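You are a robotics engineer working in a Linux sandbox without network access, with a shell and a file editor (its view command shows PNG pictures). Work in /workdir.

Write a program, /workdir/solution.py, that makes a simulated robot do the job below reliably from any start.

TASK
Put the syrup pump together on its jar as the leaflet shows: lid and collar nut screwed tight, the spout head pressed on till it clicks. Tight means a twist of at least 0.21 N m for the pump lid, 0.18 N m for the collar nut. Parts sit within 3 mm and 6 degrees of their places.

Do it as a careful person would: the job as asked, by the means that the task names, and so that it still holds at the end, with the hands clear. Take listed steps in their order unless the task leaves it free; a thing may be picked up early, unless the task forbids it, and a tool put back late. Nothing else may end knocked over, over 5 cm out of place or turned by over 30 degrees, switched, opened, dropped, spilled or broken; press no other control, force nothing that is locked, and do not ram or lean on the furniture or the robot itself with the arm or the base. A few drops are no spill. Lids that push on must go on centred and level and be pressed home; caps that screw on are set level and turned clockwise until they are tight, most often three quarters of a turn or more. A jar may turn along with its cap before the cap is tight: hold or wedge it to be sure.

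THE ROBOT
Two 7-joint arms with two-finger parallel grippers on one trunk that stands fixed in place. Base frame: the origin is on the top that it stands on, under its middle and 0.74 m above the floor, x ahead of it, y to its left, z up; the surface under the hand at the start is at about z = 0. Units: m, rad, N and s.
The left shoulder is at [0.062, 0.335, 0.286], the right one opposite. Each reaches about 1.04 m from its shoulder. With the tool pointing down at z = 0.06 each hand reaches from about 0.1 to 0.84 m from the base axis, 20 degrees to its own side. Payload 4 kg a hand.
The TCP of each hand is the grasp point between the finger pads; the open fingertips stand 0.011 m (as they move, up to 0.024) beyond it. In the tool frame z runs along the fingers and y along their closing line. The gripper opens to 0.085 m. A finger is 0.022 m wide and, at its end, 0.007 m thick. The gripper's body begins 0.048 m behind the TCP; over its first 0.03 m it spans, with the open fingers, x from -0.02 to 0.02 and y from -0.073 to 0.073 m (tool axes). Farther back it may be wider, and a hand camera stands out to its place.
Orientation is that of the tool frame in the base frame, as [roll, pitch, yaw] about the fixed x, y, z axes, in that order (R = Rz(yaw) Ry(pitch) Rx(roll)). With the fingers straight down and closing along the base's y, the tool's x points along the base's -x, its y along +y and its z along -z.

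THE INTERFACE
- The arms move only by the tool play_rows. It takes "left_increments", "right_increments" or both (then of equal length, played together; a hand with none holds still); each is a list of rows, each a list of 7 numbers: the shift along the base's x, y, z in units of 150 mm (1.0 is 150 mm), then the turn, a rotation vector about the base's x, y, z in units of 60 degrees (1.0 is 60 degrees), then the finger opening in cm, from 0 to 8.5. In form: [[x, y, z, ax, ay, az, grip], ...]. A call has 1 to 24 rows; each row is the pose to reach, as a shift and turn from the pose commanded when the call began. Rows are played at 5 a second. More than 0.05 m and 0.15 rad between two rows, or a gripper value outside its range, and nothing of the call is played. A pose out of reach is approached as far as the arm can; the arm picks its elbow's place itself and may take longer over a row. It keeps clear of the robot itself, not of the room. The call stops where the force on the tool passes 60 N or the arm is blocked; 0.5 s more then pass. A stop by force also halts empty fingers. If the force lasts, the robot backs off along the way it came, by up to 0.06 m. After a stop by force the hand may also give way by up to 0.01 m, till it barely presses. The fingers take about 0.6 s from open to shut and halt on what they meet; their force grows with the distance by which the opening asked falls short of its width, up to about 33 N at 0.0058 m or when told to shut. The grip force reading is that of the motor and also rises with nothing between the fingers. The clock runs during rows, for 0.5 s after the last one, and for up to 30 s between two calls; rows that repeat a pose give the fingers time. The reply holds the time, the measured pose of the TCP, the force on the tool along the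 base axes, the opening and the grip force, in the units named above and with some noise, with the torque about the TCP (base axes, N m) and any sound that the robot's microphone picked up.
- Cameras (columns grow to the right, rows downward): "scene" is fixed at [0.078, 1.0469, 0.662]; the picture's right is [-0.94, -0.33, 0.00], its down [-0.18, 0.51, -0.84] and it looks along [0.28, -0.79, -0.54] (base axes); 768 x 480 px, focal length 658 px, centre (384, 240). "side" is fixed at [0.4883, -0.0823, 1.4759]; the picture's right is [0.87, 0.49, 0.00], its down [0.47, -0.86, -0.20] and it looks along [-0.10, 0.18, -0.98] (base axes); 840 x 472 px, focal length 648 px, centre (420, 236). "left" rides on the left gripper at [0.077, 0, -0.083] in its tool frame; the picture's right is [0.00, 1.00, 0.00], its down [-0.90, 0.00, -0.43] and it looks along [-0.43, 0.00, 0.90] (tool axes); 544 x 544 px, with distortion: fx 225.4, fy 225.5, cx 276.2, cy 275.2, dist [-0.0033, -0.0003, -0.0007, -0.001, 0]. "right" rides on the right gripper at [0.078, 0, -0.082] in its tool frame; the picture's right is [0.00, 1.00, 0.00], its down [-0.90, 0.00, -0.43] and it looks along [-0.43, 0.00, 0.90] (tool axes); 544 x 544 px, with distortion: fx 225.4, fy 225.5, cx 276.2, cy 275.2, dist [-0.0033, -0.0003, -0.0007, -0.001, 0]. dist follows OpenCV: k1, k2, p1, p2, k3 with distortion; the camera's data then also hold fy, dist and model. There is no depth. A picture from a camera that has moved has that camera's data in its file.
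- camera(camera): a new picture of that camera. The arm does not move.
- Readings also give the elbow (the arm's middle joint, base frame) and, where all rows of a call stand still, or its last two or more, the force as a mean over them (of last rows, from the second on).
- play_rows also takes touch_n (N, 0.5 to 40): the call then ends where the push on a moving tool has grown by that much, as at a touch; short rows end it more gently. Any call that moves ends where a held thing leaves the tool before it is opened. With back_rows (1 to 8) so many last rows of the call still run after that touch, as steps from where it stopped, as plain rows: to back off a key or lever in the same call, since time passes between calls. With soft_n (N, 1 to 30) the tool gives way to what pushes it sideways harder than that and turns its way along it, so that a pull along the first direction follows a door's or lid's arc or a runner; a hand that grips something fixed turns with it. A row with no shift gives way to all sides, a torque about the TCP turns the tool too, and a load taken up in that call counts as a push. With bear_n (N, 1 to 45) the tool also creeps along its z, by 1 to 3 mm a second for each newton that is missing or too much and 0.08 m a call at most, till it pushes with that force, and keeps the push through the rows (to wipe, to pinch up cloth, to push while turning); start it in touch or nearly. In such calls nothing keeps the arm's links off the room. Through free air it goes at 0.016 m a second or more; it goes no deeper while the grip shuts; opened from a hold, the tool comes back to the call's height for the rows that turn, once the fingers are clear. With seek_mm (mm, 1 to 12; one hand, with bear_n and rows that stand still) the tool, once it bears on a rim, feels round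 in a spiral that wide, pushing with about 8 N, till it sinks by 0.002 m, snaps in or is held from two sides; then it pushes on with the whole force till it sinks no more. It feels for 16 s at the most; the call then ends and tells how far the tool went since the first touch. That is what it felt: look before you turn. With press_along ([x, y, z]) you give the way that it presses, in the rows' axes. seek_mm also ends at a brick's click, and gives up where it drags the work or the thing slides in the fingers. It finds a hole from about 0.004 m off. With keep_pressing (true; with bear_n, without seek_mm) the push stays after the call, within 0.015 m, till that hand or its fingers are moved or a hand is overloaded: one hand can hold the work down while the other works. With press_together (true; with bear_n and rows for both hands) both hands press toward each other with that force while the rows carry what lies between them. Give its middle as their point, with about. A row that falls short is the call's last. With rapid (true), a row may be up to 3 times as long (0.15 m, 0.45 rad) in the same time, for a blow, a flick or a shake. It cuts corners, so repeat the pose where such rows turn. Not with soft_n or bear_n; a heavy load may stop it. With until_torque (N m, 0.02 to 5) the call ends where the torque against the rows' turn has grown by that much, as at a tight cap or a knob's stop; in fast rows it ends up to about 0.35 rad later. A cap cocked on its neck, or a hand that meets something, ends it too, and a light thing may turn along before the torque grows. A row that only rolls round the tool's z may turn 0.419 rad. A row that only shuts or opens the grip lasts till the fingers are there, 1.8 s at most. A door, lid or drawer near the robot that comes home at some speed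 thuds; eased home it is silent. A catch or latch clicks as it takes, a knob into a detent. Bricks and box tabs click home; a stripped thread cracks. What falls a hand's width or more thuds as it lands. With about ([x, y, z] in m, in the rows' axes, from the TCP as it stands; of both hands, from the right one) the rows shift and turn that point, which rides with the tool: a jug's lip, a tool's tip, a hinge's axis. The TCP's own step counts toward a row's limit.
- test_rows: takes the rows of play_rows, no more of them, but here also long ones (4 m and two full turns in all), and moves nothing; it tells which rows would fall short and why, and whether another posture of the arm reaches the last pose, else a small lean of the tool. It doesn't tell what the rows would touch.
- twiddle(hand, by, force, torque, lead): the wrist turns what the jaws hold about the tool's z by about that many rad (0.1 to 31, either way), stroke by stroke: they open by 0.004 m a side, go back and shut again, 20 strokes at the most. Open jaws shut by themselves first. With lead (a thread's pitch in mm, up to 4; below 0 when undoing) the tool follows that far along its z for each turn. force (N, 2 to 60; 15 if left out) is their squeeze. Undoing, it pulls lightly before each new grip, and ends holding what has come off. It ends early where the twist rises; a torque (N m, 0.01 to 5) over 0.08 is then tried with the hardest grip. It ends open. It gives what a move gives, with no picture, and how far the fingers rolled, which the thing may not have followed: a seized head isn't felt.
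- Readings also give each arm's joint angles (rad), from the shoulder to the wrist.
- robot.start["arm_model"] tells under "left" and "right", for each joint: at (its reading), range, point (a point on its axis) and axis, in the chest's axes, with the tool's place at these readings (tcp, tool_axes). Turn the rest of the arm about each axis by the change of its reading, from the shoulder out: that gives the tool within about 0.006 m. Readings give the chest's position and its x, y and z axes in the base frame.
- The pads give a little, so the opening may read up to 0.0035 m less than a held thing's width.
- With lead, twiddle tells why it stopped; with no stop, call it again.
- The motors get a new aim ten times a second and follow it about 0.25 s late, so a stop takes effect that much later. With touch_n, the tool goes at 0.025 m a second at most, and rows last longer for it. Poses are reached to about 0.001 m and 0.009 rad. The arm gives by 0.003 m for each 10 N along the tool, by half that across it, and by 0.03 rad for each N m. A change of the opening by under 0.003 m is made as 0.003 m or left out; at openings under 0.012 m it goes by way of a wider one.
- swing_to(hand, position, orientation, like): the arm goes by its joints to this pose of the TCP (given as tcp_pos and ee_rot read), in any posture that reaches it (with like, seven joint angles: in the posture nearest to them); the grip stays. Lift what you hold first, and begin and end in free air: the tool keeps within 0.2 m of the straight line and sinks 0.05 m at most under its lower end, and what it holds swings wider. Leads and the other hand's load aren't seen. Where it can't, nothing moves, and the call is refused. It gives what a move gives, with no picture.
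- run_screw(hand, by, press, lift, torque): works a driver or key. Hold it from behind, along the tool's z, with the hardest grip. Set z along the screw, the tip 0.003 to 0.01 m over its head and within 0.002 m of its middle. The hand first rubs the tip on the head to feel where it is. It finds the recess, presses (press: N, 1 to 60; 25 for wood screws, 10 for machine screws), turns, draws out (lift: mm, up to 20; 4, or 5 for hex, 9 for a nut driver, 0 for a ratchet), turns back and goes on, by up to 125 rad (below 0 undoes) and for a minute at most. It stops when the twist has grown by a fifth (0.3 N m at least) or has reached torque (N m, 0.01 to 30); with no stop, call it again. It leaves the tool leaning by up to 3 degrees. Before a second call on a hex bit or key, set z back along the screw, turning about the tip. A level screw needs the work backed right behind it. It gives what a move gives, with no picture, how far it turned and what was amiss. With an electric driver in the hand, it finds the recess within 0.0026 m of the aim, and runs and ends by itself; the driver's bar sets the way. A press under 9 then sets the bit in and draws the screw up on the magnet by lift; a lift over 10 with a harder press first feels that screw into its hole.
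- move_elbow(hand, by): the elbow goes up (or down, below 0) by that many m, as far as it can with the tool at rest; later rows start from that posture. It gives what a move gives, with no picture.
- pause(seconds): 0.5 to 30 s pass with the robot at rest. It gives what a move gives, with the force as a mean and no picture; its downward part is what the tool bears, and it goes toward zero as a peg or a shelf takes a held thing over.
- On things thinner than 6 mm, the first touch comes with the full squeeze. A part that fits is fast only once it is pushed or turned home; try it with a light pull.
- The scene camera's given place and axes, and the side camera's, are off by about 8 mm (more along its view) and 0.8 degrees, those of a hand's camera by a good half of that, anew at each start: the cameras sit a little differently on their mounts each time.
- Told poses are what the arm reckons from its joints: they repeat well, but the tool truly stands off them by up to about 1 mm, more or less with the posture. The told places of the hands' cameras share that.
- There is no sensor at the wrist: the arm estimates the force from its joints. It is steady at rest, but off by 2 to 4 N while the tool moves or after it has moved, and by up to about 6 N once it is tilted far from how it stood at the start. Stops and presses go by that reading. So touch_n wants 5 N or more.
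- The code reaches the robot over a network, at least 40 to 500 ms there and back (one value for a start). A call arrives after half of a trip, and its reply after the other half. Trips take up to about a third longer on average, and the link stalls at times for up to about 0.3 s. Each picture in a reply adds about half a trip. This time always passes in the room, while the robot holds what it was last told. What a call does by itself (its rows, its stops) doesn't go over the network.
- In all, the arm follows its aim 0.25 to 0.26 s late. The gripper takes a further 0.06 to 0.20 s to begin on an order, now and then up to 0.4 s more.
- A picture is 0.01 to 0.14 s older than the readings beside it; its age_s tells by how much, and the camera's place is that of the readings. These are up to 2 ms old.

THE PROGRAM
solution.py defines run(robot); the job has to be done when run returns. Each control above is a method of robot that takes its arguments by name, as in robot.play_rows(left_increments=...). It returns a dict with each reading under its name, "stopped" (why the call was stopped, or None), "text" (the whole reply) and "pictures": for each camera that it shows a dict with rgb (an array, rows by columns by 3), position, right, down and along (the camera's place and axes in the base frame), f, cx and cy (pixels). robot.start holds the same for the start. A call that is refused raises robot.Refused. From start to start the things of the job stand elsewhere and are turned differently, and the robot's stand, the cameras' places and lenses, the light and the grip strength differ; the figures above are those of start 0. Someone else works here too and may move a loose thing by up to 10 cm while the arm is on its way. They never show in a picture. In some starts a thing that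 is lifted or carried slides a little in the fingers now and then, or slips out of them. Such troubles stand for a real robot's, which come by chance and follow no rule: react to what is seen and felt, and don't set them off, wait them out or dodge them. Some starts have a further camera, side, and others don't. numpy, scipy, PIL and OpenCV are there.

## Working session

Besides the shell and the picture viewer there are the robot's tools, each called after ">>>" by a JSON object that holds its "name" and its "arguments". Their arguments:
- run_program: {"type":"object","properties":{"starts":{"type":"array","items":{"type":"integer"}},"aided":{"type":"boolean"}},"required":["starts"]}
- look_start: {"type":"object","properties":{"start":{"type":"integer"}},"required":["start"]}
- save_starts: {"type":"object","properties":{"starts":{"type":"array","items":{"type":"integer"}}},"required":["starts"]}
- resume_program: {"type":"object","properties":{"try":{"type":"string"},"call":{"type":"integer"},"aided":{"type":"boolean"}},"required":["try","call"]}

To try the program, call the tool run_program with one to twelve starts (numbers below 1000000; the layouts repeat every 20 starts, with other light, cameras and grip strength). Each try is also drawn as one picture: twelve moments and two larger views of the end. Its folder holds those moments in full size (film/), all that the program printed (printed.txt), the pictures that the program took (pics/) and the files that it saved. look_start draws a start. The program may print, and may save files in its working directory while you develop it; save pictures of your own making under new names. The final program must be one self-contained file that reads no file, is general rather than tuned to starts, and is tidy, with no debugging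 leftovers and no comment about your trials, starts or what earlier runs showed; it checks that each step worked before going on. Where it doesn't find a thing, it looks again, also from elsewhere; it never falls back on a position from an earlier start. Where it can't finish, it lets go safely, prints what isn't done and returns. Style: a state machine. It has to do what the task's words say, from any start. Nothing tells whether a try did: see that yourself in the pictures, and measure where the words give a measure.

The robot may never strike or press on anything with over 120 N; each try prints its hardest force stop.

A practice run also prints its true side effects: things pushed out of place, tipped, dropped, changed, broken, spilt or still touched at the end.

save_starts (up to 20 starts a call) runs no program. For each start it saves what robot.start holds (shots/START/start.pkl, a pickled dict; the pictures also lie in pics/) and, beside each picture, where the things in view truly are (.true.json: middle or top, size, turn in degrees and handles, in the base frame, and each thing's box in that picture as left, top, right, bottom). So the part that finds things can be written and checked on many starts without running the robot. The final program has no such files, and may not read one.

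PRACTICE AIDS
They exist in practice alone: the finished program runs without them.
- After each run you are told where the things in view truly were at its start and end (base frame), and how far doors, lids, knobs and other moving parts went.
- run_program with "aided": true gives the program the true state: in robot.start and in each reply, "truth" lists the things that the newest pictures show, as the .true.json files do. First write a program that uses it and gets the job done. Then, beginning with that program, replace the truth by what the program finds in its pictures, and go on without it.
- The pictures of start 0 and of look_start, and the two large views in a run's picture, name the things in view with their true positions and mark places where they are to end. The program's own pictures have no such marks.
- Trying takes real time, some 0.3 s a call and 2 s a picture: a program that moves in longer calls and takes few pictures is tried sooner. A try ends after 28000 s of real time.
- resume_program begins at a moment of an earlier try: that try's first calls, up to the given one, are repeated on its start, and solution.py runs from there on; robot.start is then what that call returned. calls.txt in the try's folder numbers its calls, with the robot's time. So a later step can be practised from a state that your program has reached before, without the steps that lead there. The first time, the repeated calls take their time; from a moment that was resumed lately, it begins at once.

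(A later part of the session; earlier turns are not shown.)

View /workdir/view/s.png

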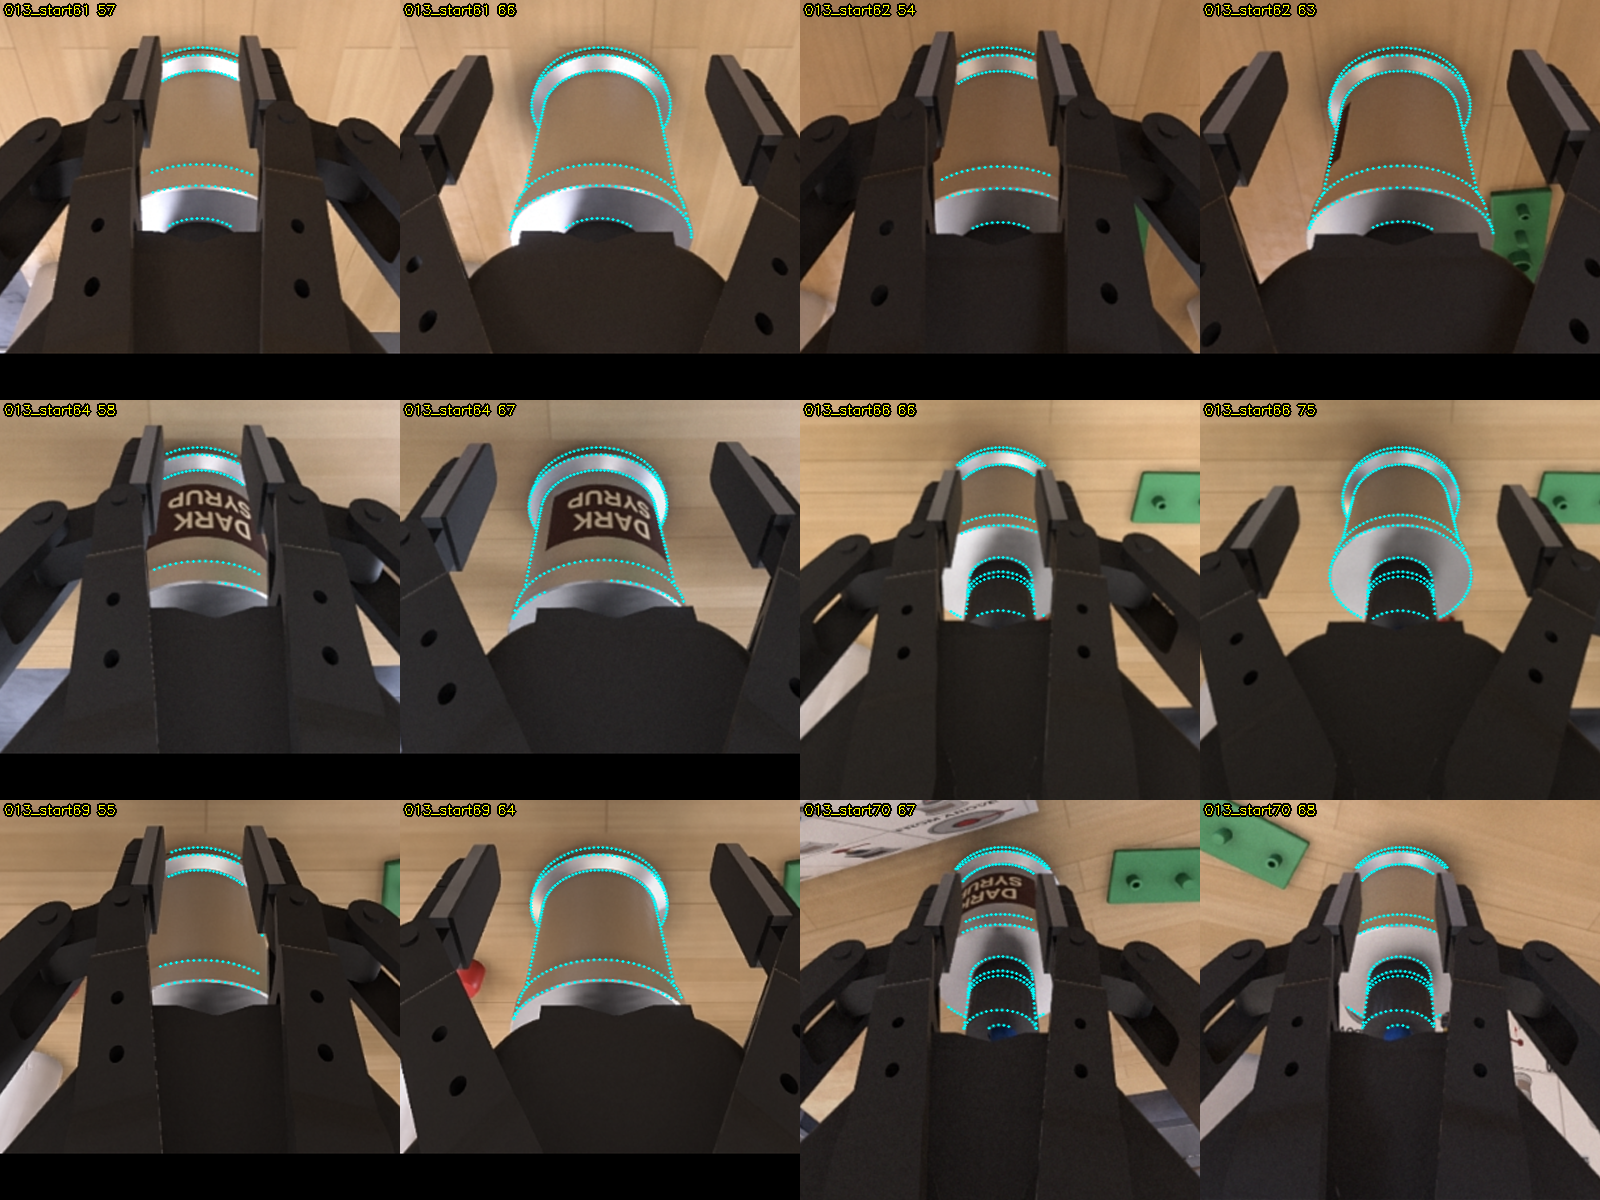

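```bash
cd /workdir && ls && wc -l src/*.py && cat src/80_job.py
```

```text
build.py
dev
pics
runs
shots
solution.py
src
start0
view
   131 src/10_geometry.py
   148 src/15_shapes.py
   162 src/20_parts.py
   216 src/30_arm.py
   241 src/40_planner.py
   180 src/50_vision.py
   184 src/60_finding.py
   111 src/65_eyes.py
   171 src/70_holds.py
   446 src/80_job.py
  1990 total


# ----------------------------------------------------------------------------
# The job: each state is a method that does one step, checks it and returns the next state
# ----------------------------------------------------------------------------

SURVEY_STATIONS = [(0.36, 0.22), (0.33, 0.20), (0.38, 0.24), (0.30, 0.20)]
SURVEY_HEIGHT = 0.36
MAX_SETBACKS, MAX_PLANS, MAX_SEARCHES = 8, 20, 3
TIGHT_TORQUE = 0.42
BALL_CONTRAST = 0.7


class Job:
    """plan is the move in hand, and inside the pose of the held part in the tool's frame."""

    def __init__(self, robot):
        self.rig = Rig(robot)
        self.world = World(self.rig.arms)
        self.planner = Planner(self.rig, self.world)
        self.chooser = Chooser(self.planner)
        self.eyes = Eyes(self.rig, self.world)
        self.done, self.driven, self.counts, self.turned = [], set(), Counter(), Counter()
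        self.plan, self.inside, self.label_read = None, None, False

    def run(self):
        state = self.survey
        while state:
            try:
                state = state()
            except Setback as setback:
                print(f"{state.__name__}: {setback}")
                state = self.recover if self.count("setbacks") <= MAX_SETBACKS else self.finish

    @property
    def part(self):
        """The part whose turn it is."""
        return STEPS[min(len(self.done), len(STEPS) - 1)]

    def count(self, what):
        """Count one more of something for the present step, and give the sum."""
        self.counts[what, self.part] += 1
        return self.counts[what, self.part]

    # ---- Looking round

    def survey(self):
        """Look at the whole top with both hands, each turned four ways."""
        views, first = [], self.world.top is None
        for arm in reversed(self.rig.arms):
            side, shots = np.sign(arm.base[1]), []
            unwind = -np.sign(arm.joints[6] * arm.axes[6, 2])
            arm.order = FULL_OPENING
            for quarter, (x, y) in enumerate(SURVEY_STATIONS):
                station = shift(x, side * y, SURVEY_HEIGHT) @ turn(z=unwind * quarter * np.pi / 2) @ POINT_DOWN
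                try:
                    self.planner.try_in_turn([(arm, station)], tidy=not first)
                except NoWay:
                    continue
                shots.append(self.eyes.shoot(arm))
            views += self.eyes.develop(arm, shots or [self.eyes.shoot(arm)])
        self.eyes.update(views)
        self.label_read = False
        if first and any(thing not in self.world.poses for thing in THINGS):
            return self.search
        loose = self.part in self.world.poses and self.part not in self.world.stacked
        return self.check if loose and self.on_axis(self.world.poses[self.part]) else self.choose

    def search(self):
        """Look for what is missing from closer by, all over the top."""
        round_ = self.count("searches")
        if round_ > MAX_SEARCHES:
            return self.finish
        views = []
        for spot in top_grid(self.world.top + [(0.14 + 0.06 * round_, 0.06 + 0.06 * round_), (-0.1, -0.05)], 0.27).reshape(-1, 3):
            yaws = SPINS[::3]
            poses = np.array([pose_of(spot + UP * height) @ turn(z=yaw) @ POINT_DOWN for height in (0.28, 0.35) for yaw in yaws])
            try:
                arm = self.planner.visit(self.rig.arms, poses, np.tile(np.cos(yaws - 2.4 * (round_ + len(views))), 2))
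            except NoWay:
                continue
            views.append(self.eyes.look(arm))
        self.eyes.update(views, keep=True)
        return self.choose

    def read_label(self):
        """The spout is to point a quarter turn from the jar's label, so look at the jar from all round."""
        jar, views = self.world.poses[JAR], []
        for bearing in np.array([0, 4, 2, 6, 1, 5, 3, 7]) * np.pi / 4:
            choices = [(bearing + aside, distance, height) for aside in (0, 0.3, -0.3)
                       for distance, height in ((0.15, 0.14), (0.13, 0.2), (0.2, 0.26))]
            poses = np.array([pose_of(jar[:3, 3] + heading(angle) * distance + UP * height) @ turn(z=angle + np.pi) @ POINT_DOWN
                              for angle, distance, height in choices])
            try:
                arm = self.planner.visit(self.rig.arms, poses, [abs(angle - bearing) + 5 * height for angle, _, height in choices])
            except NoWay:
                continue
            views.append(self.eyes.look(arm))
            self.confirm(JAR, views[-1:])
            facing = label_bearing(views, self.world.poses[JAR])
            if facing is not None:
                self.world.put(JAR, pose_of(self.world.poses[JAR][:3, 3]) @ turn(z=facing + np.pi / 2))
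                break
        else:
            print("the jar's label could not be seen, so the spout may point another way than in the leaflet")
        self.label_read = True
        return self.choose

    def confirm(self, thing, views):
        """Refit a thing that should be in view, and give how far that moved it."""
        before = self.world.poses[thing]
        score, pose = self.eyes.refind(thing, views)
        if score < LIKELY:
            self.eyes.misses.append((thing, before))
            raise Setback(f"the {thing.name} is not where it was")
        self.world.put(thing, pose)
        return length(transform(pose, thing.corners) - transform(before, thing.corners)).max()

    # ---- Taking a part

    def choose(self):
        """Decide what to take next, with which hand and by which hold."""
        part = self.part
        if len(self.done) == len(STEPS) or self.count("plans") > MAX_PLANS:
            return self.finish
        if JAR not in self.world.poses or part not in self.world.poses:
            return self.search
        if part is SPOUT and not self.label_read:
            return self.read_label
        if part in self.world.stacked and (part in self.driven or part not in DRIVEN):
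            return self.check
        self.plan = self.chooser.to_drive(part) if part in self.world.stacked else self.chooser.to_build(part)
        return self.approach

    @property
    def grasp(self):
        """The tool pose of the planned hold."""
        return self.world.poses[self.plan.part] @ self.plan.hold.pose

    def approach(self):
        """Bring the hand over the part, and go on only if two looks agree on where it is."""
        _, part, arm, hold, target, _ = self.plan
        thing, grasp = JAR if part in self.world.stacked else part, self.grasp
        later = [] if target is None else [shift(z=rise) @ target @ hold.pose for rise in (0, 0.12)]
        arm.order = hold.width + PLAY
        hovers = [grasp @ shift(x, y, -0.07) for x, y in ((-0.035, 0), (-0.02, 0.03), (-0.02, -0.03), (0, 0))]
        hovers = [hover for hover in hovers
                  if self.planner.hand_clearance(between(grasp @ BACK_OFF, hover, 3), arm.order).min() > 0.012]
        hovers = [*self.eyes.rank_sights(arm, hovers, thing)[:2], grasp @ BACK_OFF]
        try:
            self.planner.park(self.rig.other(arm), [grasp, *later])
            self.planner.try_in_turn([(arm, hover) for hover in hovers], then=[grasp @ BACK_OFF, grasp])
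        except NoWay:
            self.chooser.shunned.append((arm, grasp))
            return self.choose
        views = [self.eyes.look(arm)]
        if self.confirm(thing, views) > 0.005:
            return self.choose
        self.rig.insist(self.rig.glide(arm, self.grasp @ BACK_OFF, self.grasp @ shift(z=-0.035)))
        views.append(self.eyes.look(arm))
        if self.confirm(thing, views) > 0.0025 or self.planner.hand_clearance(self.grasp[None], arm.order)[0] < -0.001:
            return self.choose
        return self.grip

    def grip(self):
        """Feel the way in, shut the fingers and check the width."""
        _, part, arm, hold, target, _ = self.plan
        self.rig.insist(self.rig.glide(arm, self.grasp @ shift(z=-0.03)))
        self.rig.glide(arm, self.grasp, step=0.005, touch_n=10)
        arrived = length(gap(arm.pose, self.grasp)[0]) < 0.003
        if arrived:
            self.rig.set_fingers(arm, 0)
        if not (arrived and self.holding()):
            self.chooser.shunned.append((arm, self.grasp))
            self.let_go()
            raise Setback(f"the fingers did not get hold of the {part.name}")
        if target is None:
            return self.press if part is SPOUT else self.screw
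        self.world.take(part)
        self.take_up(inverse(hold.pose))
        return self.lift

    def holding(self):
        return -0.005 < self.plan.arm.opening - self.plan.hold.width < 0.003

    def take_up(self, inside):
        """Note where the held part sits in the tool's frame."""
        points = transform(inside, self.plan.part.cloud[::2])
        self.inside, self.plan.arm.load = inside, np.column_stack([points, np.full(len(points), 0.003)])

    def look_at_load(self):
        """Take a view, and see that the part is still in the fingers and how it sits there."""
        view = self.eyes.look(self.plan.arm)
        if not self.holding():
            raise Setback(f"the {self.plan.part.name} slipped out of the fingers")
        if self.plan.part not in IN_BORE:
            self.take_up(fit_held(self.plan.part, view, self.inside))
        view.block(view.free, [transform(view.tool @ self.inside, hull) for hull in self.plan.part.hulls])
        return view

    def lift(self):
        """Lift the part clear of where it lay."""
        arm = self.plan.arm
        rise = max(0.02, self.over_pump() - self.foot_height()) if self.on_axis(arm.pose @ self.inside) else 0.02
        self.rig.insist(self.rig.glide(arm, shift(z=rise) @ arm.aim))
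        return self.align if self.plan.final else self.set_down

    def on_axis(self, pose, within=0.015):
        return JAR in self.world.poses and length((pose - self.world.poses[JAR])[:2, 3]) < within

    def over_pump(self):
        return self.world.pump().height + 0.012

    def set_down(self):
        """Put the part down in the open."""
        _, part, arm, _, target, _ = self.plan
        down = target @ inverse(self.inside)
        self.planner.park(self.rig.other(arm), [down])
        self.planner.travel(arm, shift(z=0.03) @ down, then=[down, down @ BACK_OFF])
        self.look_at_load()
        self.rig.insist(self.rig.glide(arm, shift(z=0.02) @ target @ inverse(self.inside)))
        self.lower(shift(z=-0.003) @ target @ inverse(self.inside))
        self.world.put(part, target)
        self.let_go()
        return self.choose

    # ---- Building it in

    def tool_for(self, height):
        """The tool pose that holds the part upright on the pump's axis, with its foot at that height."""
        jar, part = self.world.poses[JAR], self.plan.part
        spin = 0.0 if part is SPOUT else yaw_of(self.plan.target @ self.plan.hold.pose @ self.inside) - yaw_of(jar)
        return jar @ shift(z=height) @ turn(z=spin) @ inverse(self.inside)

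    def align(self):
        """Measure the pump and the held part with the same camera, and bring the part over its place."""
        _, part, arm, _, _, _ = self.plan
        if self.count("plans") > MAX_PLANS:
            return self.finish
        over, low = self.tool_for(self.over_pump()), self.tool_for(part.release)
        self.planner.park(self.rig.other(arm), [over, low])
        beside = [moved(over, heading(angle) * distance + UP * 0.02) for angle in SPINS[::3] for distance in (0.05, 0.11)]
        beside = [pose for pose in beside
                  if self.planner.hand_clearance(between(over, pose, 4), arm.opening, arm.load).min() > 0.006]
        sights = self.eyes.rank_sights(arm, beside, JAR, [(part, self.inside)])
        self.planner.try_in_turn([(arm, pose) for pose in [*sights[:3], over]], then=[over, low, low @ BACK_OFF])
        views = []
        for tolerance, lower in ((0.005, 0), (0.002, 0.005)):
            views.append(self.look_at_load())
            if self.confirm(JAR, views) > tolerance:
                return self.align
            self.rig.insist(self.rig.glide(arm, self.tool_for(self.over_pump() - lower)))
        return self.insert

    def lower(self, goal):
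        """Feel the way down to the goal, as far as the fingers stay clear."""
        arm = self.plan.arm
        path = between(arm.aim, goal, 80)
        blocked = self.planner.hand_clearance(path, arm.opening + 0.004) < 0.0005
        self.rig.glide(arm, path[max(0, np.argmax(np.r_[blocked, True]) - 1)], step=0.004, touch_n=8)
        if not self.holding():
            raise Setback(f"the {self.plan.part.name} slipped out of the fingers")

    def foot_height(self):
        return (self.plan.arm.pose @ self.inside)[2, 3]

    def insert(self):
        """Lower the part into its place; if it stands too high, feel round for the way in, or measure again."""
        _, part, arm, _, _, _ = self.plan
        highest = part.release + 0.001
        self.lower(self.tool_for(part.landing - 0.003))
        if self.foot_height() > highest:
            self.lower(self.tool_for(part.landing - 0.003))
        if self.foot_height() > highest and self.count("jams") > 1:
            self.rig.stay(arm, 3, bear_n=8, seek_mm=4, press_along=[0, 0, -1])
            self.lower(shift(z=part.landing - 0.003 - self.foot_height()) @ arm.aim)
        if self.foot_height() <= highest:
            self.world.stack(part, shift(z=part.landing))
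            self.inside, arm.load = None, NO_LOAD
            return self.press if part is SPOUT else self.release
        print(f"insert: the {part.name} stands {1000 * (self.foot_height() - part.landing):.0f} mm high")
        self.rig.insist(self.rig.glide(arm, shift(z=self.over_pump() - self.foot_height()) @ arm.aim))
        if self.counts["jams", part] % 3 == 0:
            raise Setback(f"the {part.name} does not go into its place")
        return self.align

    def press(self):
        """Press the spout head on, harder and harder, till it clicks."""
        arm = self.plan.arm
        for force in (15, 25, 35, 45, 45):
            if "snap" in self.rig.stay(arm, 6, bear_n=force, press_along=[0, 0, -1])["text"]:
                break
        self.driven.add(SPOUT)
        return self.release

    def release(self):
        self.let_go()
        return self.check

    def let_go(self):
        """Open the fingers and draw the hand back along them."""
        arm = self.plan.arm
        self.rig.glide(arm, arm.pose)
        self.rig.set_fingers(arm, self.plan.hold.width + PLAY)
        self.inside, arm.load = None, NO_LOAD
        self.rig.glide(arm, arm.aim @ BACK_OFF)

    def screw(self):
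        """Turn the part clockwise, stroke by stroke, till two fresh grips in a row meet the tightening torque."""
        _, part, arm, _, _, _ = self.plan
        stops, free, limit = 0, part.thread - 0.7, max(part.thread, self.turned[part]) + np.pi
        while stops < 2:
            if self.turned[part] > limit or self.count("strokes") > 80:
                raise Setback(f"the {part.name} does not get tight")
            if self.free_roll(1) + self.free_roll(-1) < 0.5:
                self.chooser.shunned.append((arm, arm.pose))
                raise Setback(f"the {arm.name} arm has no room to turn the {part.name}")
            careful = stops or self.turned[part] > free - 0.1
            angle = min(self.free_roll(1), 0.5 if careful else free - self.turned[part])
            went, stopped = self.twist(angle, 0.022 if careful else ROW_TURN) if angle > 0.05 else (0, False)
            self.turned[part] += went
            stops = (stops + 1 if went < 0.2 else 1) if stopped else 0
            if stops == 1 or stops == 0 and self.free_roll(1) < 0.3:
                self.regrip(min(self.free_roll(-1), max(0.7, part.thread + 0.7 - self.turned[part] - self.free_roll(1))))
        self.driven.add(part)
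        return self.release

    def free_roll(self, sense):
        """How far the hand can roll about its own axis, clockwise (1) or back (-1)."""
        arm, planner = self.plan.arm, self.planner
        path = np.array([arm.aim @ turn(z=sense * ROW_TURN * row) for row in range(1, ROWS_PER_CALL + 1)])
        joints = planner.follow(arm, arm.joints[None], path[None])[0][0]
        good = ((arm.slack(joints) > min(0.2, arm.slack(arm.joints) - 0.02))
                & (planner.arm_clearance(arm, joints) > min(0.03, planner.arm_clearance(arm, arm.joints[None])[0] - 0.003))
                & (planner.hand_clearance(path, self.plan.hold.width + PLAY, skip=[JAR, *self.world.stacked]) > 0.008))
        return ROW_TURN * np.argmin(np.r_[good, False])

    def twist(self, angle, step):
        """One stroke, pressing down so that the jar stays; gives how far it went and whether the torque stopped it.

        The hand circles the pump's axis as it turns, which tells where that is.
        """
        arm, jar = self.plan.arm, self.world.poses[JAR]
        start, rows = arm.pose, int(np.ceil(angle / step - 1e-6))
        _, reply = self.rig.play(arm, [arm.aim @ turn(z=angle * row / rows) for row in range(1, rows + 1)],
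                                 bear_n=10, until_torque=TIGHT_TORQUE)
        self.world.put(JAR, moved(jar, ((start + arm.pose) / 2 - jar)[:3, 3] * (1, 1, 0)))
        return wrap(yaw_of(start) - yaw_of(arm.pose) - 2) + 2, "torque" in (reply["stopped"] or "")

    def regrip(self, back):
        """Open, roll back round the pump's axis and grip again."""
        _, part, arm, hold, _, _ = self.plan
        self.rig.glide(arm, arm.pose)
        self.rig.set_fingers(arm, hold.width + PLAY)
        foot = np.interp(self.turned[part], (0, part.thread), (part.landing, part.seat))
        start = self.world.poses[JAR] @ shift(z=foot) @ hold.pose
        start = start @ turn(z=wrap(yaw_of(start) - yaw_of(arm.aim)))
        self.rig.insist(self.rig.glide(arm, start, start @ turn(z=-back / 2), start @ turn(z=-back)))
        self.rig.set_fingers(arm, 0)
        if not self.holding():
            raise Setback(f"the fingers did not shut on the {part.name}")

    def check(self):
        """See that the part sits where it should; if it does not, it is to be driven home or put in anew."""
        part, views = self.part, []
        height = part.seat if part in self.driven else part.landing
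        self.world.stack(part, shift(z=height))
        if part in IN_BORE:
            return self.check_bore
        for attempt in range(3):
            at_hand = attempt == 0 and self.plan and self.on_axis(self.plan.arm.pose, 0.09)
            views.append(self.eyes.look(self.plan.arm) if at_hand else self.look_at_pump(2.1 * attempt))
            self.confirm(JAR, views)
            score, place = self.eyes.find_on_pump(part, height, views)
            offset, rotation = gap(shift(z=height), place)
            if score > LIKELY and length(offset) < 0.003 and length(rotation[:3 if part is SPOUT else 2]) < 5 * DEGREE:
                if part in self.driven or part not in DRIVEN:
                    self.done.append(part)
                return self.choose
        print(f"check: the {part.name} is not in its place")
        if score > LIKELY and (part in self.driven or self.turned[part]):
            self.driven.discard(part)
            return self.choose
        self.driven.discard(part)
        self.world.take(part)
        if score < LIKELY:
            return self.survey
        self.world.put(part, self.world.poses[JAR] @ place)
        return self.choose

    def check_bore(self):
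        """Look straight down the barrel to see that the ball, or the spring round it, lies on its floor."""
        part = self.part
        for attempt in range(2):
            view = self.look_at_pump(np.pi * attempt, down_the_bore=True)
            self.confirm(JAR, [view])
            if (bore_contrast(view, self.world.poses[JAR]) > BALL_CONTRAST) == (part is BALL):
                self.done.append(part)
                return self.choose
        print(f"check: the {part.name} is not in the barrel")
        self.world.take(part)
        return self.survey

    def look_at_pump(self, bearing, down_the_bore=False):
        """A view from above the pump, with the hand over it or else the camera, and turned to a bearing if one is given."""
        arms = [self.plan.arm] if self.plan else self.rig.arms
        top = self.world.poses[JAR] @ shift(z=self.world.pump().height + 0.05)
        aside = shift(*-self.eyes.mounts[arms[0]][:2, 3], 0.02) if down_the_bore else np.eye(4)
        poses = np.array([top @ turn(z=spin) @ POINT_DOWN @ aside for spin in SPINS[::2]])
        return self.eyes.look(self.planner.visit(arms, poses, np.cos(SPINS[::2] - bearing) * (bearing > 0)))

    # ---- When things go wrong

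    def recover(self):
        """Set down what is still held, draw the hand back and take a fresh look."""
        held = self.inside is not None and self.holding()
        if held and self.count("set-downs") < 4:
            plan = self.chooser.to_set_down(self.plan, self.inside)
            if plan:
                self.plan = plan
                self.set_down()
        fell_in = self.inside is not None and self.plan.part in IN_BORE and self.on_axis(self.plan.arm.pose, 0.04)
        self.empty_hand()
        return self.check if fell_in else self.survey

    def empty_hand(self):
        """Let go, but of a carried part only once it is as low as it will go."""
        if self.inside is not None and self.holding():
            self.lower(shift(z=-0.5) @ self.plan.arm.aim)
        if self.plan and self.plan.arm.order == 0:
            self.let_go()

    def finish(self):
        """Take the hands clear and say what, if anything, is not done."""
        for step in (self.empty_hand, *[partial(self.planner.park, arm) for arm in self.rig.arms]):
            try:
                step()
            except Setback as setback:
                print(f"finish: {setback}")
        missing = [part.name for part in STEPS if part not in self.done]
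        print("not done: " + ", ".join(missing) if missing else "the pump is put together")
        return None


def run(robot):
    Job(robot).run()
```

```bash
cd /workdir && cat src/60_finding.py src/65_eyes.py
```

```text
# ----------------------------------------------------------------------------
# Finding things: where their colour shows in all views, which pose explains the edges there
# ----------------------------------------------------------------------------

CELL = 0.003
TOP_SIZE = np.array([1.25, 0.88])
LEVEL = np.eye(3)[:2]
LIKELY, SURE = 0.6, 0.88


def top_grid(corners, cell):
    """Points on the top between two corners."""
    x, y = np.meshgrid(*[np.arange(low, high, cell) for low, high in np.transpose(corners)], indexing="ij")
    return np.stack([x, y, np.zeros_like(x)], axis=-1)


def wood_shade(views):
    """The usual shade of the top in these views."""
    spots = top_grid([(0.03, -0.36), (0.63, 0.42)], 0.018).reshape(-1, 3)
    samples = np.vstack([look_up(view.shades(), view.project(spots[view.sees(spots)])) for view in views])
    return np.median(samples[samples[:, 0] < np.percentile(samples[:, 0], 30) + 0.12], axis=0)


def top_corners(views):
    """Two opposite corners of the top: where a rectangle of its size, either way round, covers the most wood."""
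    grid = top_grid([(-0.4, -1.1), (1.4, 1.1)], 0.005)
    spots = grid.reshape(-1, 3)
    seen = np.array([view.sees(spots) / length(spots - view.eye) ** 2 for view in views])
    wood = np.array([look_up(view.tint("wood"), view.project(spots)) for view in views])
    vote = (seen * (wood - 0.4)).sum(axis=0).reshape(grid.shape[:2])
    options = []
    for size in (TOP_SIZE, TOP_SIZE[::-1]):
        cover = ndimage.uniform_filter(vote, np.rint(size / 0.005).astype(int), mode="constant")
        middle = grid[np.unravel_index(np.argmax(cover), cover.shape)][:2]
        options.append((cover.max(), np.array([middle - size / 2, middle + size / 2])))
    return max(options, key=score_of)[1]


def likeness(thing, pose, views, screens=(), step=0.0, count=0):
    """How well edges and colour bear the thing out (about 1 where it is), and its pose, at the best shift on a level grid."""
    offsets = (np.array(list(np.ndindex(2 * count + 1, 2 * count + 1))) - count) * step @ LEVEL
    centre, total, weight = transform(pose, thing.centre), np.zeros(len(offsets)), 10
    for view in views:
        points, pixels, normals = view.edges(thing.shapes, pose, screens)
        skin = transform(pose, thing.skin)
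        skin = view.project(skin[view.sees(skin, screens)])
        if len(points) < 6:
            continue
        moves = (view.project(centre + offsets) - view.project(centre))[:, None]
        blur = 2.0 ** np.clip(np.rint(np.log2(0.4 * step * view.focal[0] / length(centre - view.eye) + 0.5)), -0.5, 3)
        twice = np.column_stack([normals[:, 0] ** 2 - normals[:, 1] ** 2, 2 * normals[:, 0] * normals[:, 1]])
        sparse = slice(None, None, 1 + len(points) // 150)
        score = np.sum(look_up(view.grain(blur), pixels[sparse] + moves) * twice[sparse], axis=2).mean(axis=1)
        if len(skin):
            rim = cv2.convexHull(view.project(transform(pose, thing.body)).astype(np.float32))[:, 0]
            rim = np.vstack([rim + share * (np.roll(rim, 1, axis=0) - rim) for share in (0, 0.33, 0.67)])
            halo = rim + 0.1 * (rim - rim.mean(axis=0)) + 2 * unit(rim - rim.mean(axis=0))
            tint = view.tint(thing.colour)
            score = (score + look_up(tint, skin + moves).mean(axis=1) - 0.7 * look_up(tint, halo + moves).mean(axis=1)) / 2
        total += len(points) * score
        weight += len(points)
    return total.max() / weight / thing.clarity, pose_of(offsets[np.argmax(total)]) @ pose


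def likely_spots(thing, views, world):
    """The places, best first, where a patch of the thing's colour and size shows from all sides."""
    grid = top_grid(world.top + [[0.015], [-0.015]], CELL)
    if RACK in world.poses and thing not in (JAR, LEAFLET):
        grid[(np.abs(transform(inverse(world.poses[RACK]), grid))[..., :2] < (0.11, 0.035)).all(axis=2), 2] = 0.008
    covers = [(other, pose) for other, pose in world.others(thing) if other is not RACK]
    if LID in world.stacked and thing is not JAR:
        grid[length(grid[..., :2] - world.poses[LID][:2, 3]) < LID.size, 2] = world.poses[LID][2, 3] + 0.0133
    level = grid + UP * {JAR.name: 0.11, LEAFLET.name: 0.06}.get(thing.name, min(thing.height / 2, 0.014))
    shown, seen = np.zeros(grid.shape[:2]), np.zeros(grid.shape[:2])
    for view in views:
        pixels = view.project(level).astype(np.float32)
        open_ = view.block(view.free.copy(), [transform(pose, hull) for other, pose in covers for hull in other.hulls])
        weight = np.where(grid[..., 2] > 0.05, look_up(view.free, pixels), look_up(open_, pixels)) / length(level - view.eye) ** 2
        shown += weight * cv2.remap(view.tint(thing.colour), pixels, None, cv2.INTER_LINEAR)
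        seen += weight
    share = shown / (seen + 2)
    near, wide = (ndimage.uniform_filter(share, 1 + 2 * int(factor * thing.size / CELL), mode="nearest") for factor in (0.7, 2.2))
    merit = near - 0.8 * wide
    if LEAFLET in world.poses and thing is not LEAFLET:
        merit[(np.abs(transform(inverse(world.poses[LEAFLET]), grid))[..., :2] < (0.21, 0.096)).all(axis=2)] = 0
    while merit.max() > 0.04:
        peak = np.unravel_index(np.argmax(merit), merit.shape)
        labels = ndimage.label((merit > 0.5 * merit[peak]) & (length(grid - grid[peak]) < 5 * thing.size))[0]
        patch = labels == labels[peak]
        yield np.r_[grid[patch].mean(axis=0)[:2], grid[peak][2]]
        merit[ndimage.distance_transform_edt(~patch) * CELL < 0.7 * thing.size] = 0


def nearest(views, point, screens):
    """The views that show the point, the nearest first."""
    return sorted((view for view in views if view.sees(point[None], screens)[0]), key=lambda view: length(view.eye - point))


def settle(thing, pose, views, screens, sway):
    """Fit a resting thing that may be off by about sway; a flat foot stays flat. Gives likeness and pose."""
    flat = abs(pose[2, 2]) > 0.999
    ways = freedom([*sway * LEVEL, UP * (0.0003 if flat else 0.003)], [*LEVEL * (0.0003 if flat else 0.08), UP * 0.15])
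    reach = int(np.clip(sway / 0.004, 3, 10))
    return likeness(thing, fit(thing.shapes, pose, views, ways, None, screens, (reach, reach, 3, 2, 2))[0], views, screens)


def examine(thing, spot, views, screens):
    """The likeness and pose of the thing near a spot, whichever way it lies."""
    views = nearest(views, spot + UP * min(thing.height / 2, 0.1), screens)
    step, trials = max(0.0015, thing.size / 5), []
    for rest in thing.rests:
        spread = np.sqrt(np.mean(length(transform(rest, thing.cloud - thing.centre)[:, :2]) ** 2))
        count = 1 if thing.round and abs(rest[2, 2]) > 0.999 else int(np.clip(np.pi * spread / step, 8, 40))
        sweep = [likeness(thing, thing.resting(turn(z=2 * np.pi * i / count) @ rest, spot), views[:3], (), step, 6)
                 for i in range(count)]
        trials += sorted(sweep, key=score_of, reverse=True)[:3]
    trials.sort(key=score_of, reverse=True)
    return max((settle(thing, pose, views[:5], screens, 3 * step) for score, pose in trials[:5] if score > 0.7 * trials[0][0]),
               key=score_of, default=(0, None))


def windings(thing):
    """The turns about its own axis in which to try a thing; which way the spring's coils begin is not kept."""
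    return np.arange(4 if thing is SPRING else 1) * np.pi / 2


def refind(thing, pose, views, screens, span=0.008):
    """The likeness and pose of a thing that should be within about span of the given pose."""
    centre = transform(pose, thing.centre)
    views = sorted(views, key=lambda view: length(view.eye - centre) + (not view.sees(centre[None])[0]))[:5]
    guesses = [pose] + [likeness(thing, pose @ turn(z=angle), views, screens, span / 8, 8)[1] for angle in windings(thing)]
    score, found = max((settle(thing, guess, views, screens, span / 2) for guess in guesses), key=score_of)
    return score, found @ turn(z=yaw_of(inverse(found) @ pose) if thing is SPRING else 0)


def score_of(find):
    return find[0]


def fit_held(part, view, inside):
    """Where the part sits in the tool's frame: as expected, unless the view shows that it slid or tipped."""
    x, y, z = view.tool[:3, :3].T
    expected, pivot = view.tool @ inside, transform(view.tool, (0, 0, 0.012))

    def attempt(drop, tip, looseness):
        ways = freedom([0.0007 * x, 0.0003 * y, 0.0007 * z, 0.003 * looseness * UP],
                       [0.003 * x, 0.04 * looseness * y, 0.003 * z, 0.03 * expected[:3, 2]])
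        guess = pose_of(pivot - UP * drop) @ turn(*tip * y) @ pose_of(-pivot) @ expected
        pose, match = fit(part.shapes, guess, [view], ways, pivot, (), (5, 4, 3, 2, 2))
        return match - 0.025 * np.count_nonzero([drop, tip, looseness == 1]), pose

    slid = [attempt(drop, tip, 1) for drop in (0, 0.003, 0.006, 0.009, 0.013, -0.003) for tip in (0, 0.12, -0.12)]
    return inverse(view.tool) @ max([attempt(0, 0, 0.15), *slid], key=score_of)[1]


def bore_contrast(view, jar):
    """How much lighter the middle of the barrel's floor is than its rim, seen straight down the bore.

    The floor is dark; the ball lights up its middle, and the spring then its rim too.
    """
    offsets = 0.0007 * (np.array(list(np.ndindex(5, 5))) - 2) @ LEVEL
    rings = [transform(jar, offsets[:, None] + circle(*ring, 24)[0]) for ring in ((0.0053, 0.091), (0.0092, 0.088))]
    middle, rim = np.median(look_up(view.shades()[..., 2], view.project(np.array(rings))), axis=2)
    return (middle - rim)[np.argmin(rim)]


def label_bearing(views, jar):
    """The direction that the jar's dark label faces, or None as long as no end of it has been seen well."""
    angles = np.arange(360) * DEGREE
    votes = np.zeros(360)
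    for view in views:
        light = []
        for height in (0.028, 0.039, 0.080, 0.091):
            points = jar[:3, 3] + heading(angles) * JAR.size + UP * height
            facing = np.sum(unit(view.eye - points) * heading(angles), axis=1)
            light.append(np.where(view.sees(points) & (facing > 0.25), look_up(view.shades()[..., 2], view.project(points)), np.nan))
        darker = np.fmax(*np.clip([light[0] - light[1], light[3] - light[2]], -0.1, 0.5))
        votes += np.nan_to_num(darker - 0.25) * facing
    cover = ndimage.uniform_filter1d(votes, 105, mode="wrap") * 105
    best = np.argmax(cover)
    distinct = cover[best] - max(cover[best - 6], cover[(best + 6) % 360])
    return angles[best] if cover[best] > 2 and distinct > 0.4 else None


class Eyes:
    """Takes views with the hand cameras and keeps the world up to date with them."""

    def __init__(self, rig, world):
        self.rig, self.world = rig, world
        self.first = rig.robot.start["pictures"]
        self.told = {arm: inverse(arm.pose) @ camera_pose(self.first[arm.name]) for arm in rig.arms}
        self.mounts, self.woods = {}, {}
        self.misses = []

    def shoot(self, arm):
        """A picture, with the tool's pose and the bodies that cover the robot in it."""
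        picture = self.rig.picture(arm)
        tool = camera_pose(picture) @ inverse(self.told[arm])
        covers = [transform(tool, hull) for hull in gripper_hulls(arm.opening)]
        covers += [post.hull() for post in self.world.posts]
        for each in self.rig.arms:
            centres, radii = each.outline(each.joints[None])
            spheres = list(zip(centres[0], radii))
            covers += [centre + 0.85 * radius * SPHERE for centre, radius in spheres[:9 if each is arm else None]]
        return picture, tool, covers

    def develop(self, arm, shots):
        """Views from shots; the first ones of a camera also show where it sits and how it renders the wood."""
        if arm not in self.mounts:
            self.mounts[arm] = find_mount([self.first[arm.name]] + [shot[0] for shot in shots], self.told[arm])[0]
        views = []
        for picture, tool, covers in shots:
            view = View(picture, tool @ self.mounts[arm])
            view.block(view.free, covers)
            views.append(view)
        if arm not in self.woods:
            self.woods[arm] = wood_shade(views)
        for view, (_, tool, _) in zip(views, shots):
            view.wood, view.tool = self.woods[arm], tool
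        return views

    def look(self, arm):
        return self.develop(arm, [self.shoot(arm)])[0]

    def rank_sights(self, arm, tools, thing, held=()):
        """The tool poses, those first from which the camera would see most of the thing."""
        view = View(self.first[arm.name], self.mounts[arm])
        view.block(view.free, gripper_hulls(arm.order or arm.opening))
        model, pose = self.model(thing), self.world.poses[thing]

        def sight(tool):
            screens = [(other, inverse(tool) @ place) for other, place in self.world.others(thing)]
            points = view.edges(model.shapes, inverse(tool) @ pose, [*screens, *held])[0]
            return len(points) * length(transform(inverse(tool) @ pose, model.centre) - view.eye) ** 0.5
        return sorted(tools, key=sight, reverse=True)

    def model(self, thing):
        return self.world.pump() if thing is JAR else thing

    def refind(self, thing, views):
        return refind(self.model(thing), self.world.poses[thing], views, self.world.others(thing))

    def find_on_pump(self, part, height, views):
        """The likeness of a part on the pump and its pose in the jar's frame: at the expected height, or higher."""
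        jar, screens = self.world.poses[JAR], self.world.others(part)
        ways = freedom([*0.0007 * LEVEL, 0.002 * UP], [*0.03 * LEVEL, 0.06 * UP])
        finds = []
        for rise in (0, 0.004, 0.008, 0.013, 0.02, 0.03, 0.045, 0.06):
            pose, match = fit(part.shapes, jar @ shift(z=height + rise), views, ways, None, screens, (4, 4, 3, 2, 2))
            finds.append((1.6 * match - 0.08 * (rise > 0), inverse(jar) @ pose))
        return max(finds, key=score_of)

    def discount(self, thing, find):
        """A find counts for less each time that a closer look did not bear it out."""
        score, pose = find
        missed = sum(other is thing and length(place[:3, 3] - pose[:3, 3]) < 0.015 for other, place in self.misses) if score else 0
        return score - 0.12 * missed, pose

    def finds(self, thing, views):
        """The likeness and pose of the thing wherever it may be, the likeliest places first."""
        world, screens = self.world, self.world.others(thing)
        if thing in world.poses:
            yield self.refind(thing, views)
        if thing is PLUNGER and RACK in world.poses:
            score, pose = refind(thing, world.poses[RACK] @ RACK_SOCKET, views, screens, 0.002)
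            yield 1.3 * score, pose
        if JAR in world.poses and world.stacked.keys() | {thing} == set(STEPS[:len(world.stacked) + 1]) and thing not in IN_BORE:
            score, place = self.find_on_pump(thing, thing.landing, nearest(views, world.poses[JAR][:3, 3] + UP * thing.landing, ())[:5])
            yield score, world.poses[JAR] @ place
        for spot in islice(likely_spots(thing, views, world), 5):
            score, pose = examine(self.model(thing), spot, views, screens)
            if score and np.array_equal(np.sign(transform(pose, thing.centre)[:2] - world.top), [[1, 1], [-1, -1]]):
                yield score, pose

    def update(self, views, keep=False):
        """Search for what is not known; unless told to keep it, see that the rest is still in its place."""
        world = self.world
        if world.top is None:
            world.top = top_corners(views)
        for thing in THINGS:
            if thing in world.stacked or keep and thing in world.poses:
                continue
            score, pose = 0, None
            for find in self.finds(thing, views):
                score, pose = max((score, pose), self.discount(thing, find), key=score_of)
                if score > SURE:
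                    break
            if score > LIKELY:
                world.put(thing, pose)
            elif thing not in (RACK, LEAFLET):
                world.take(thing)
        if LEAFLET in world.poses:
            world.place_wall()
```

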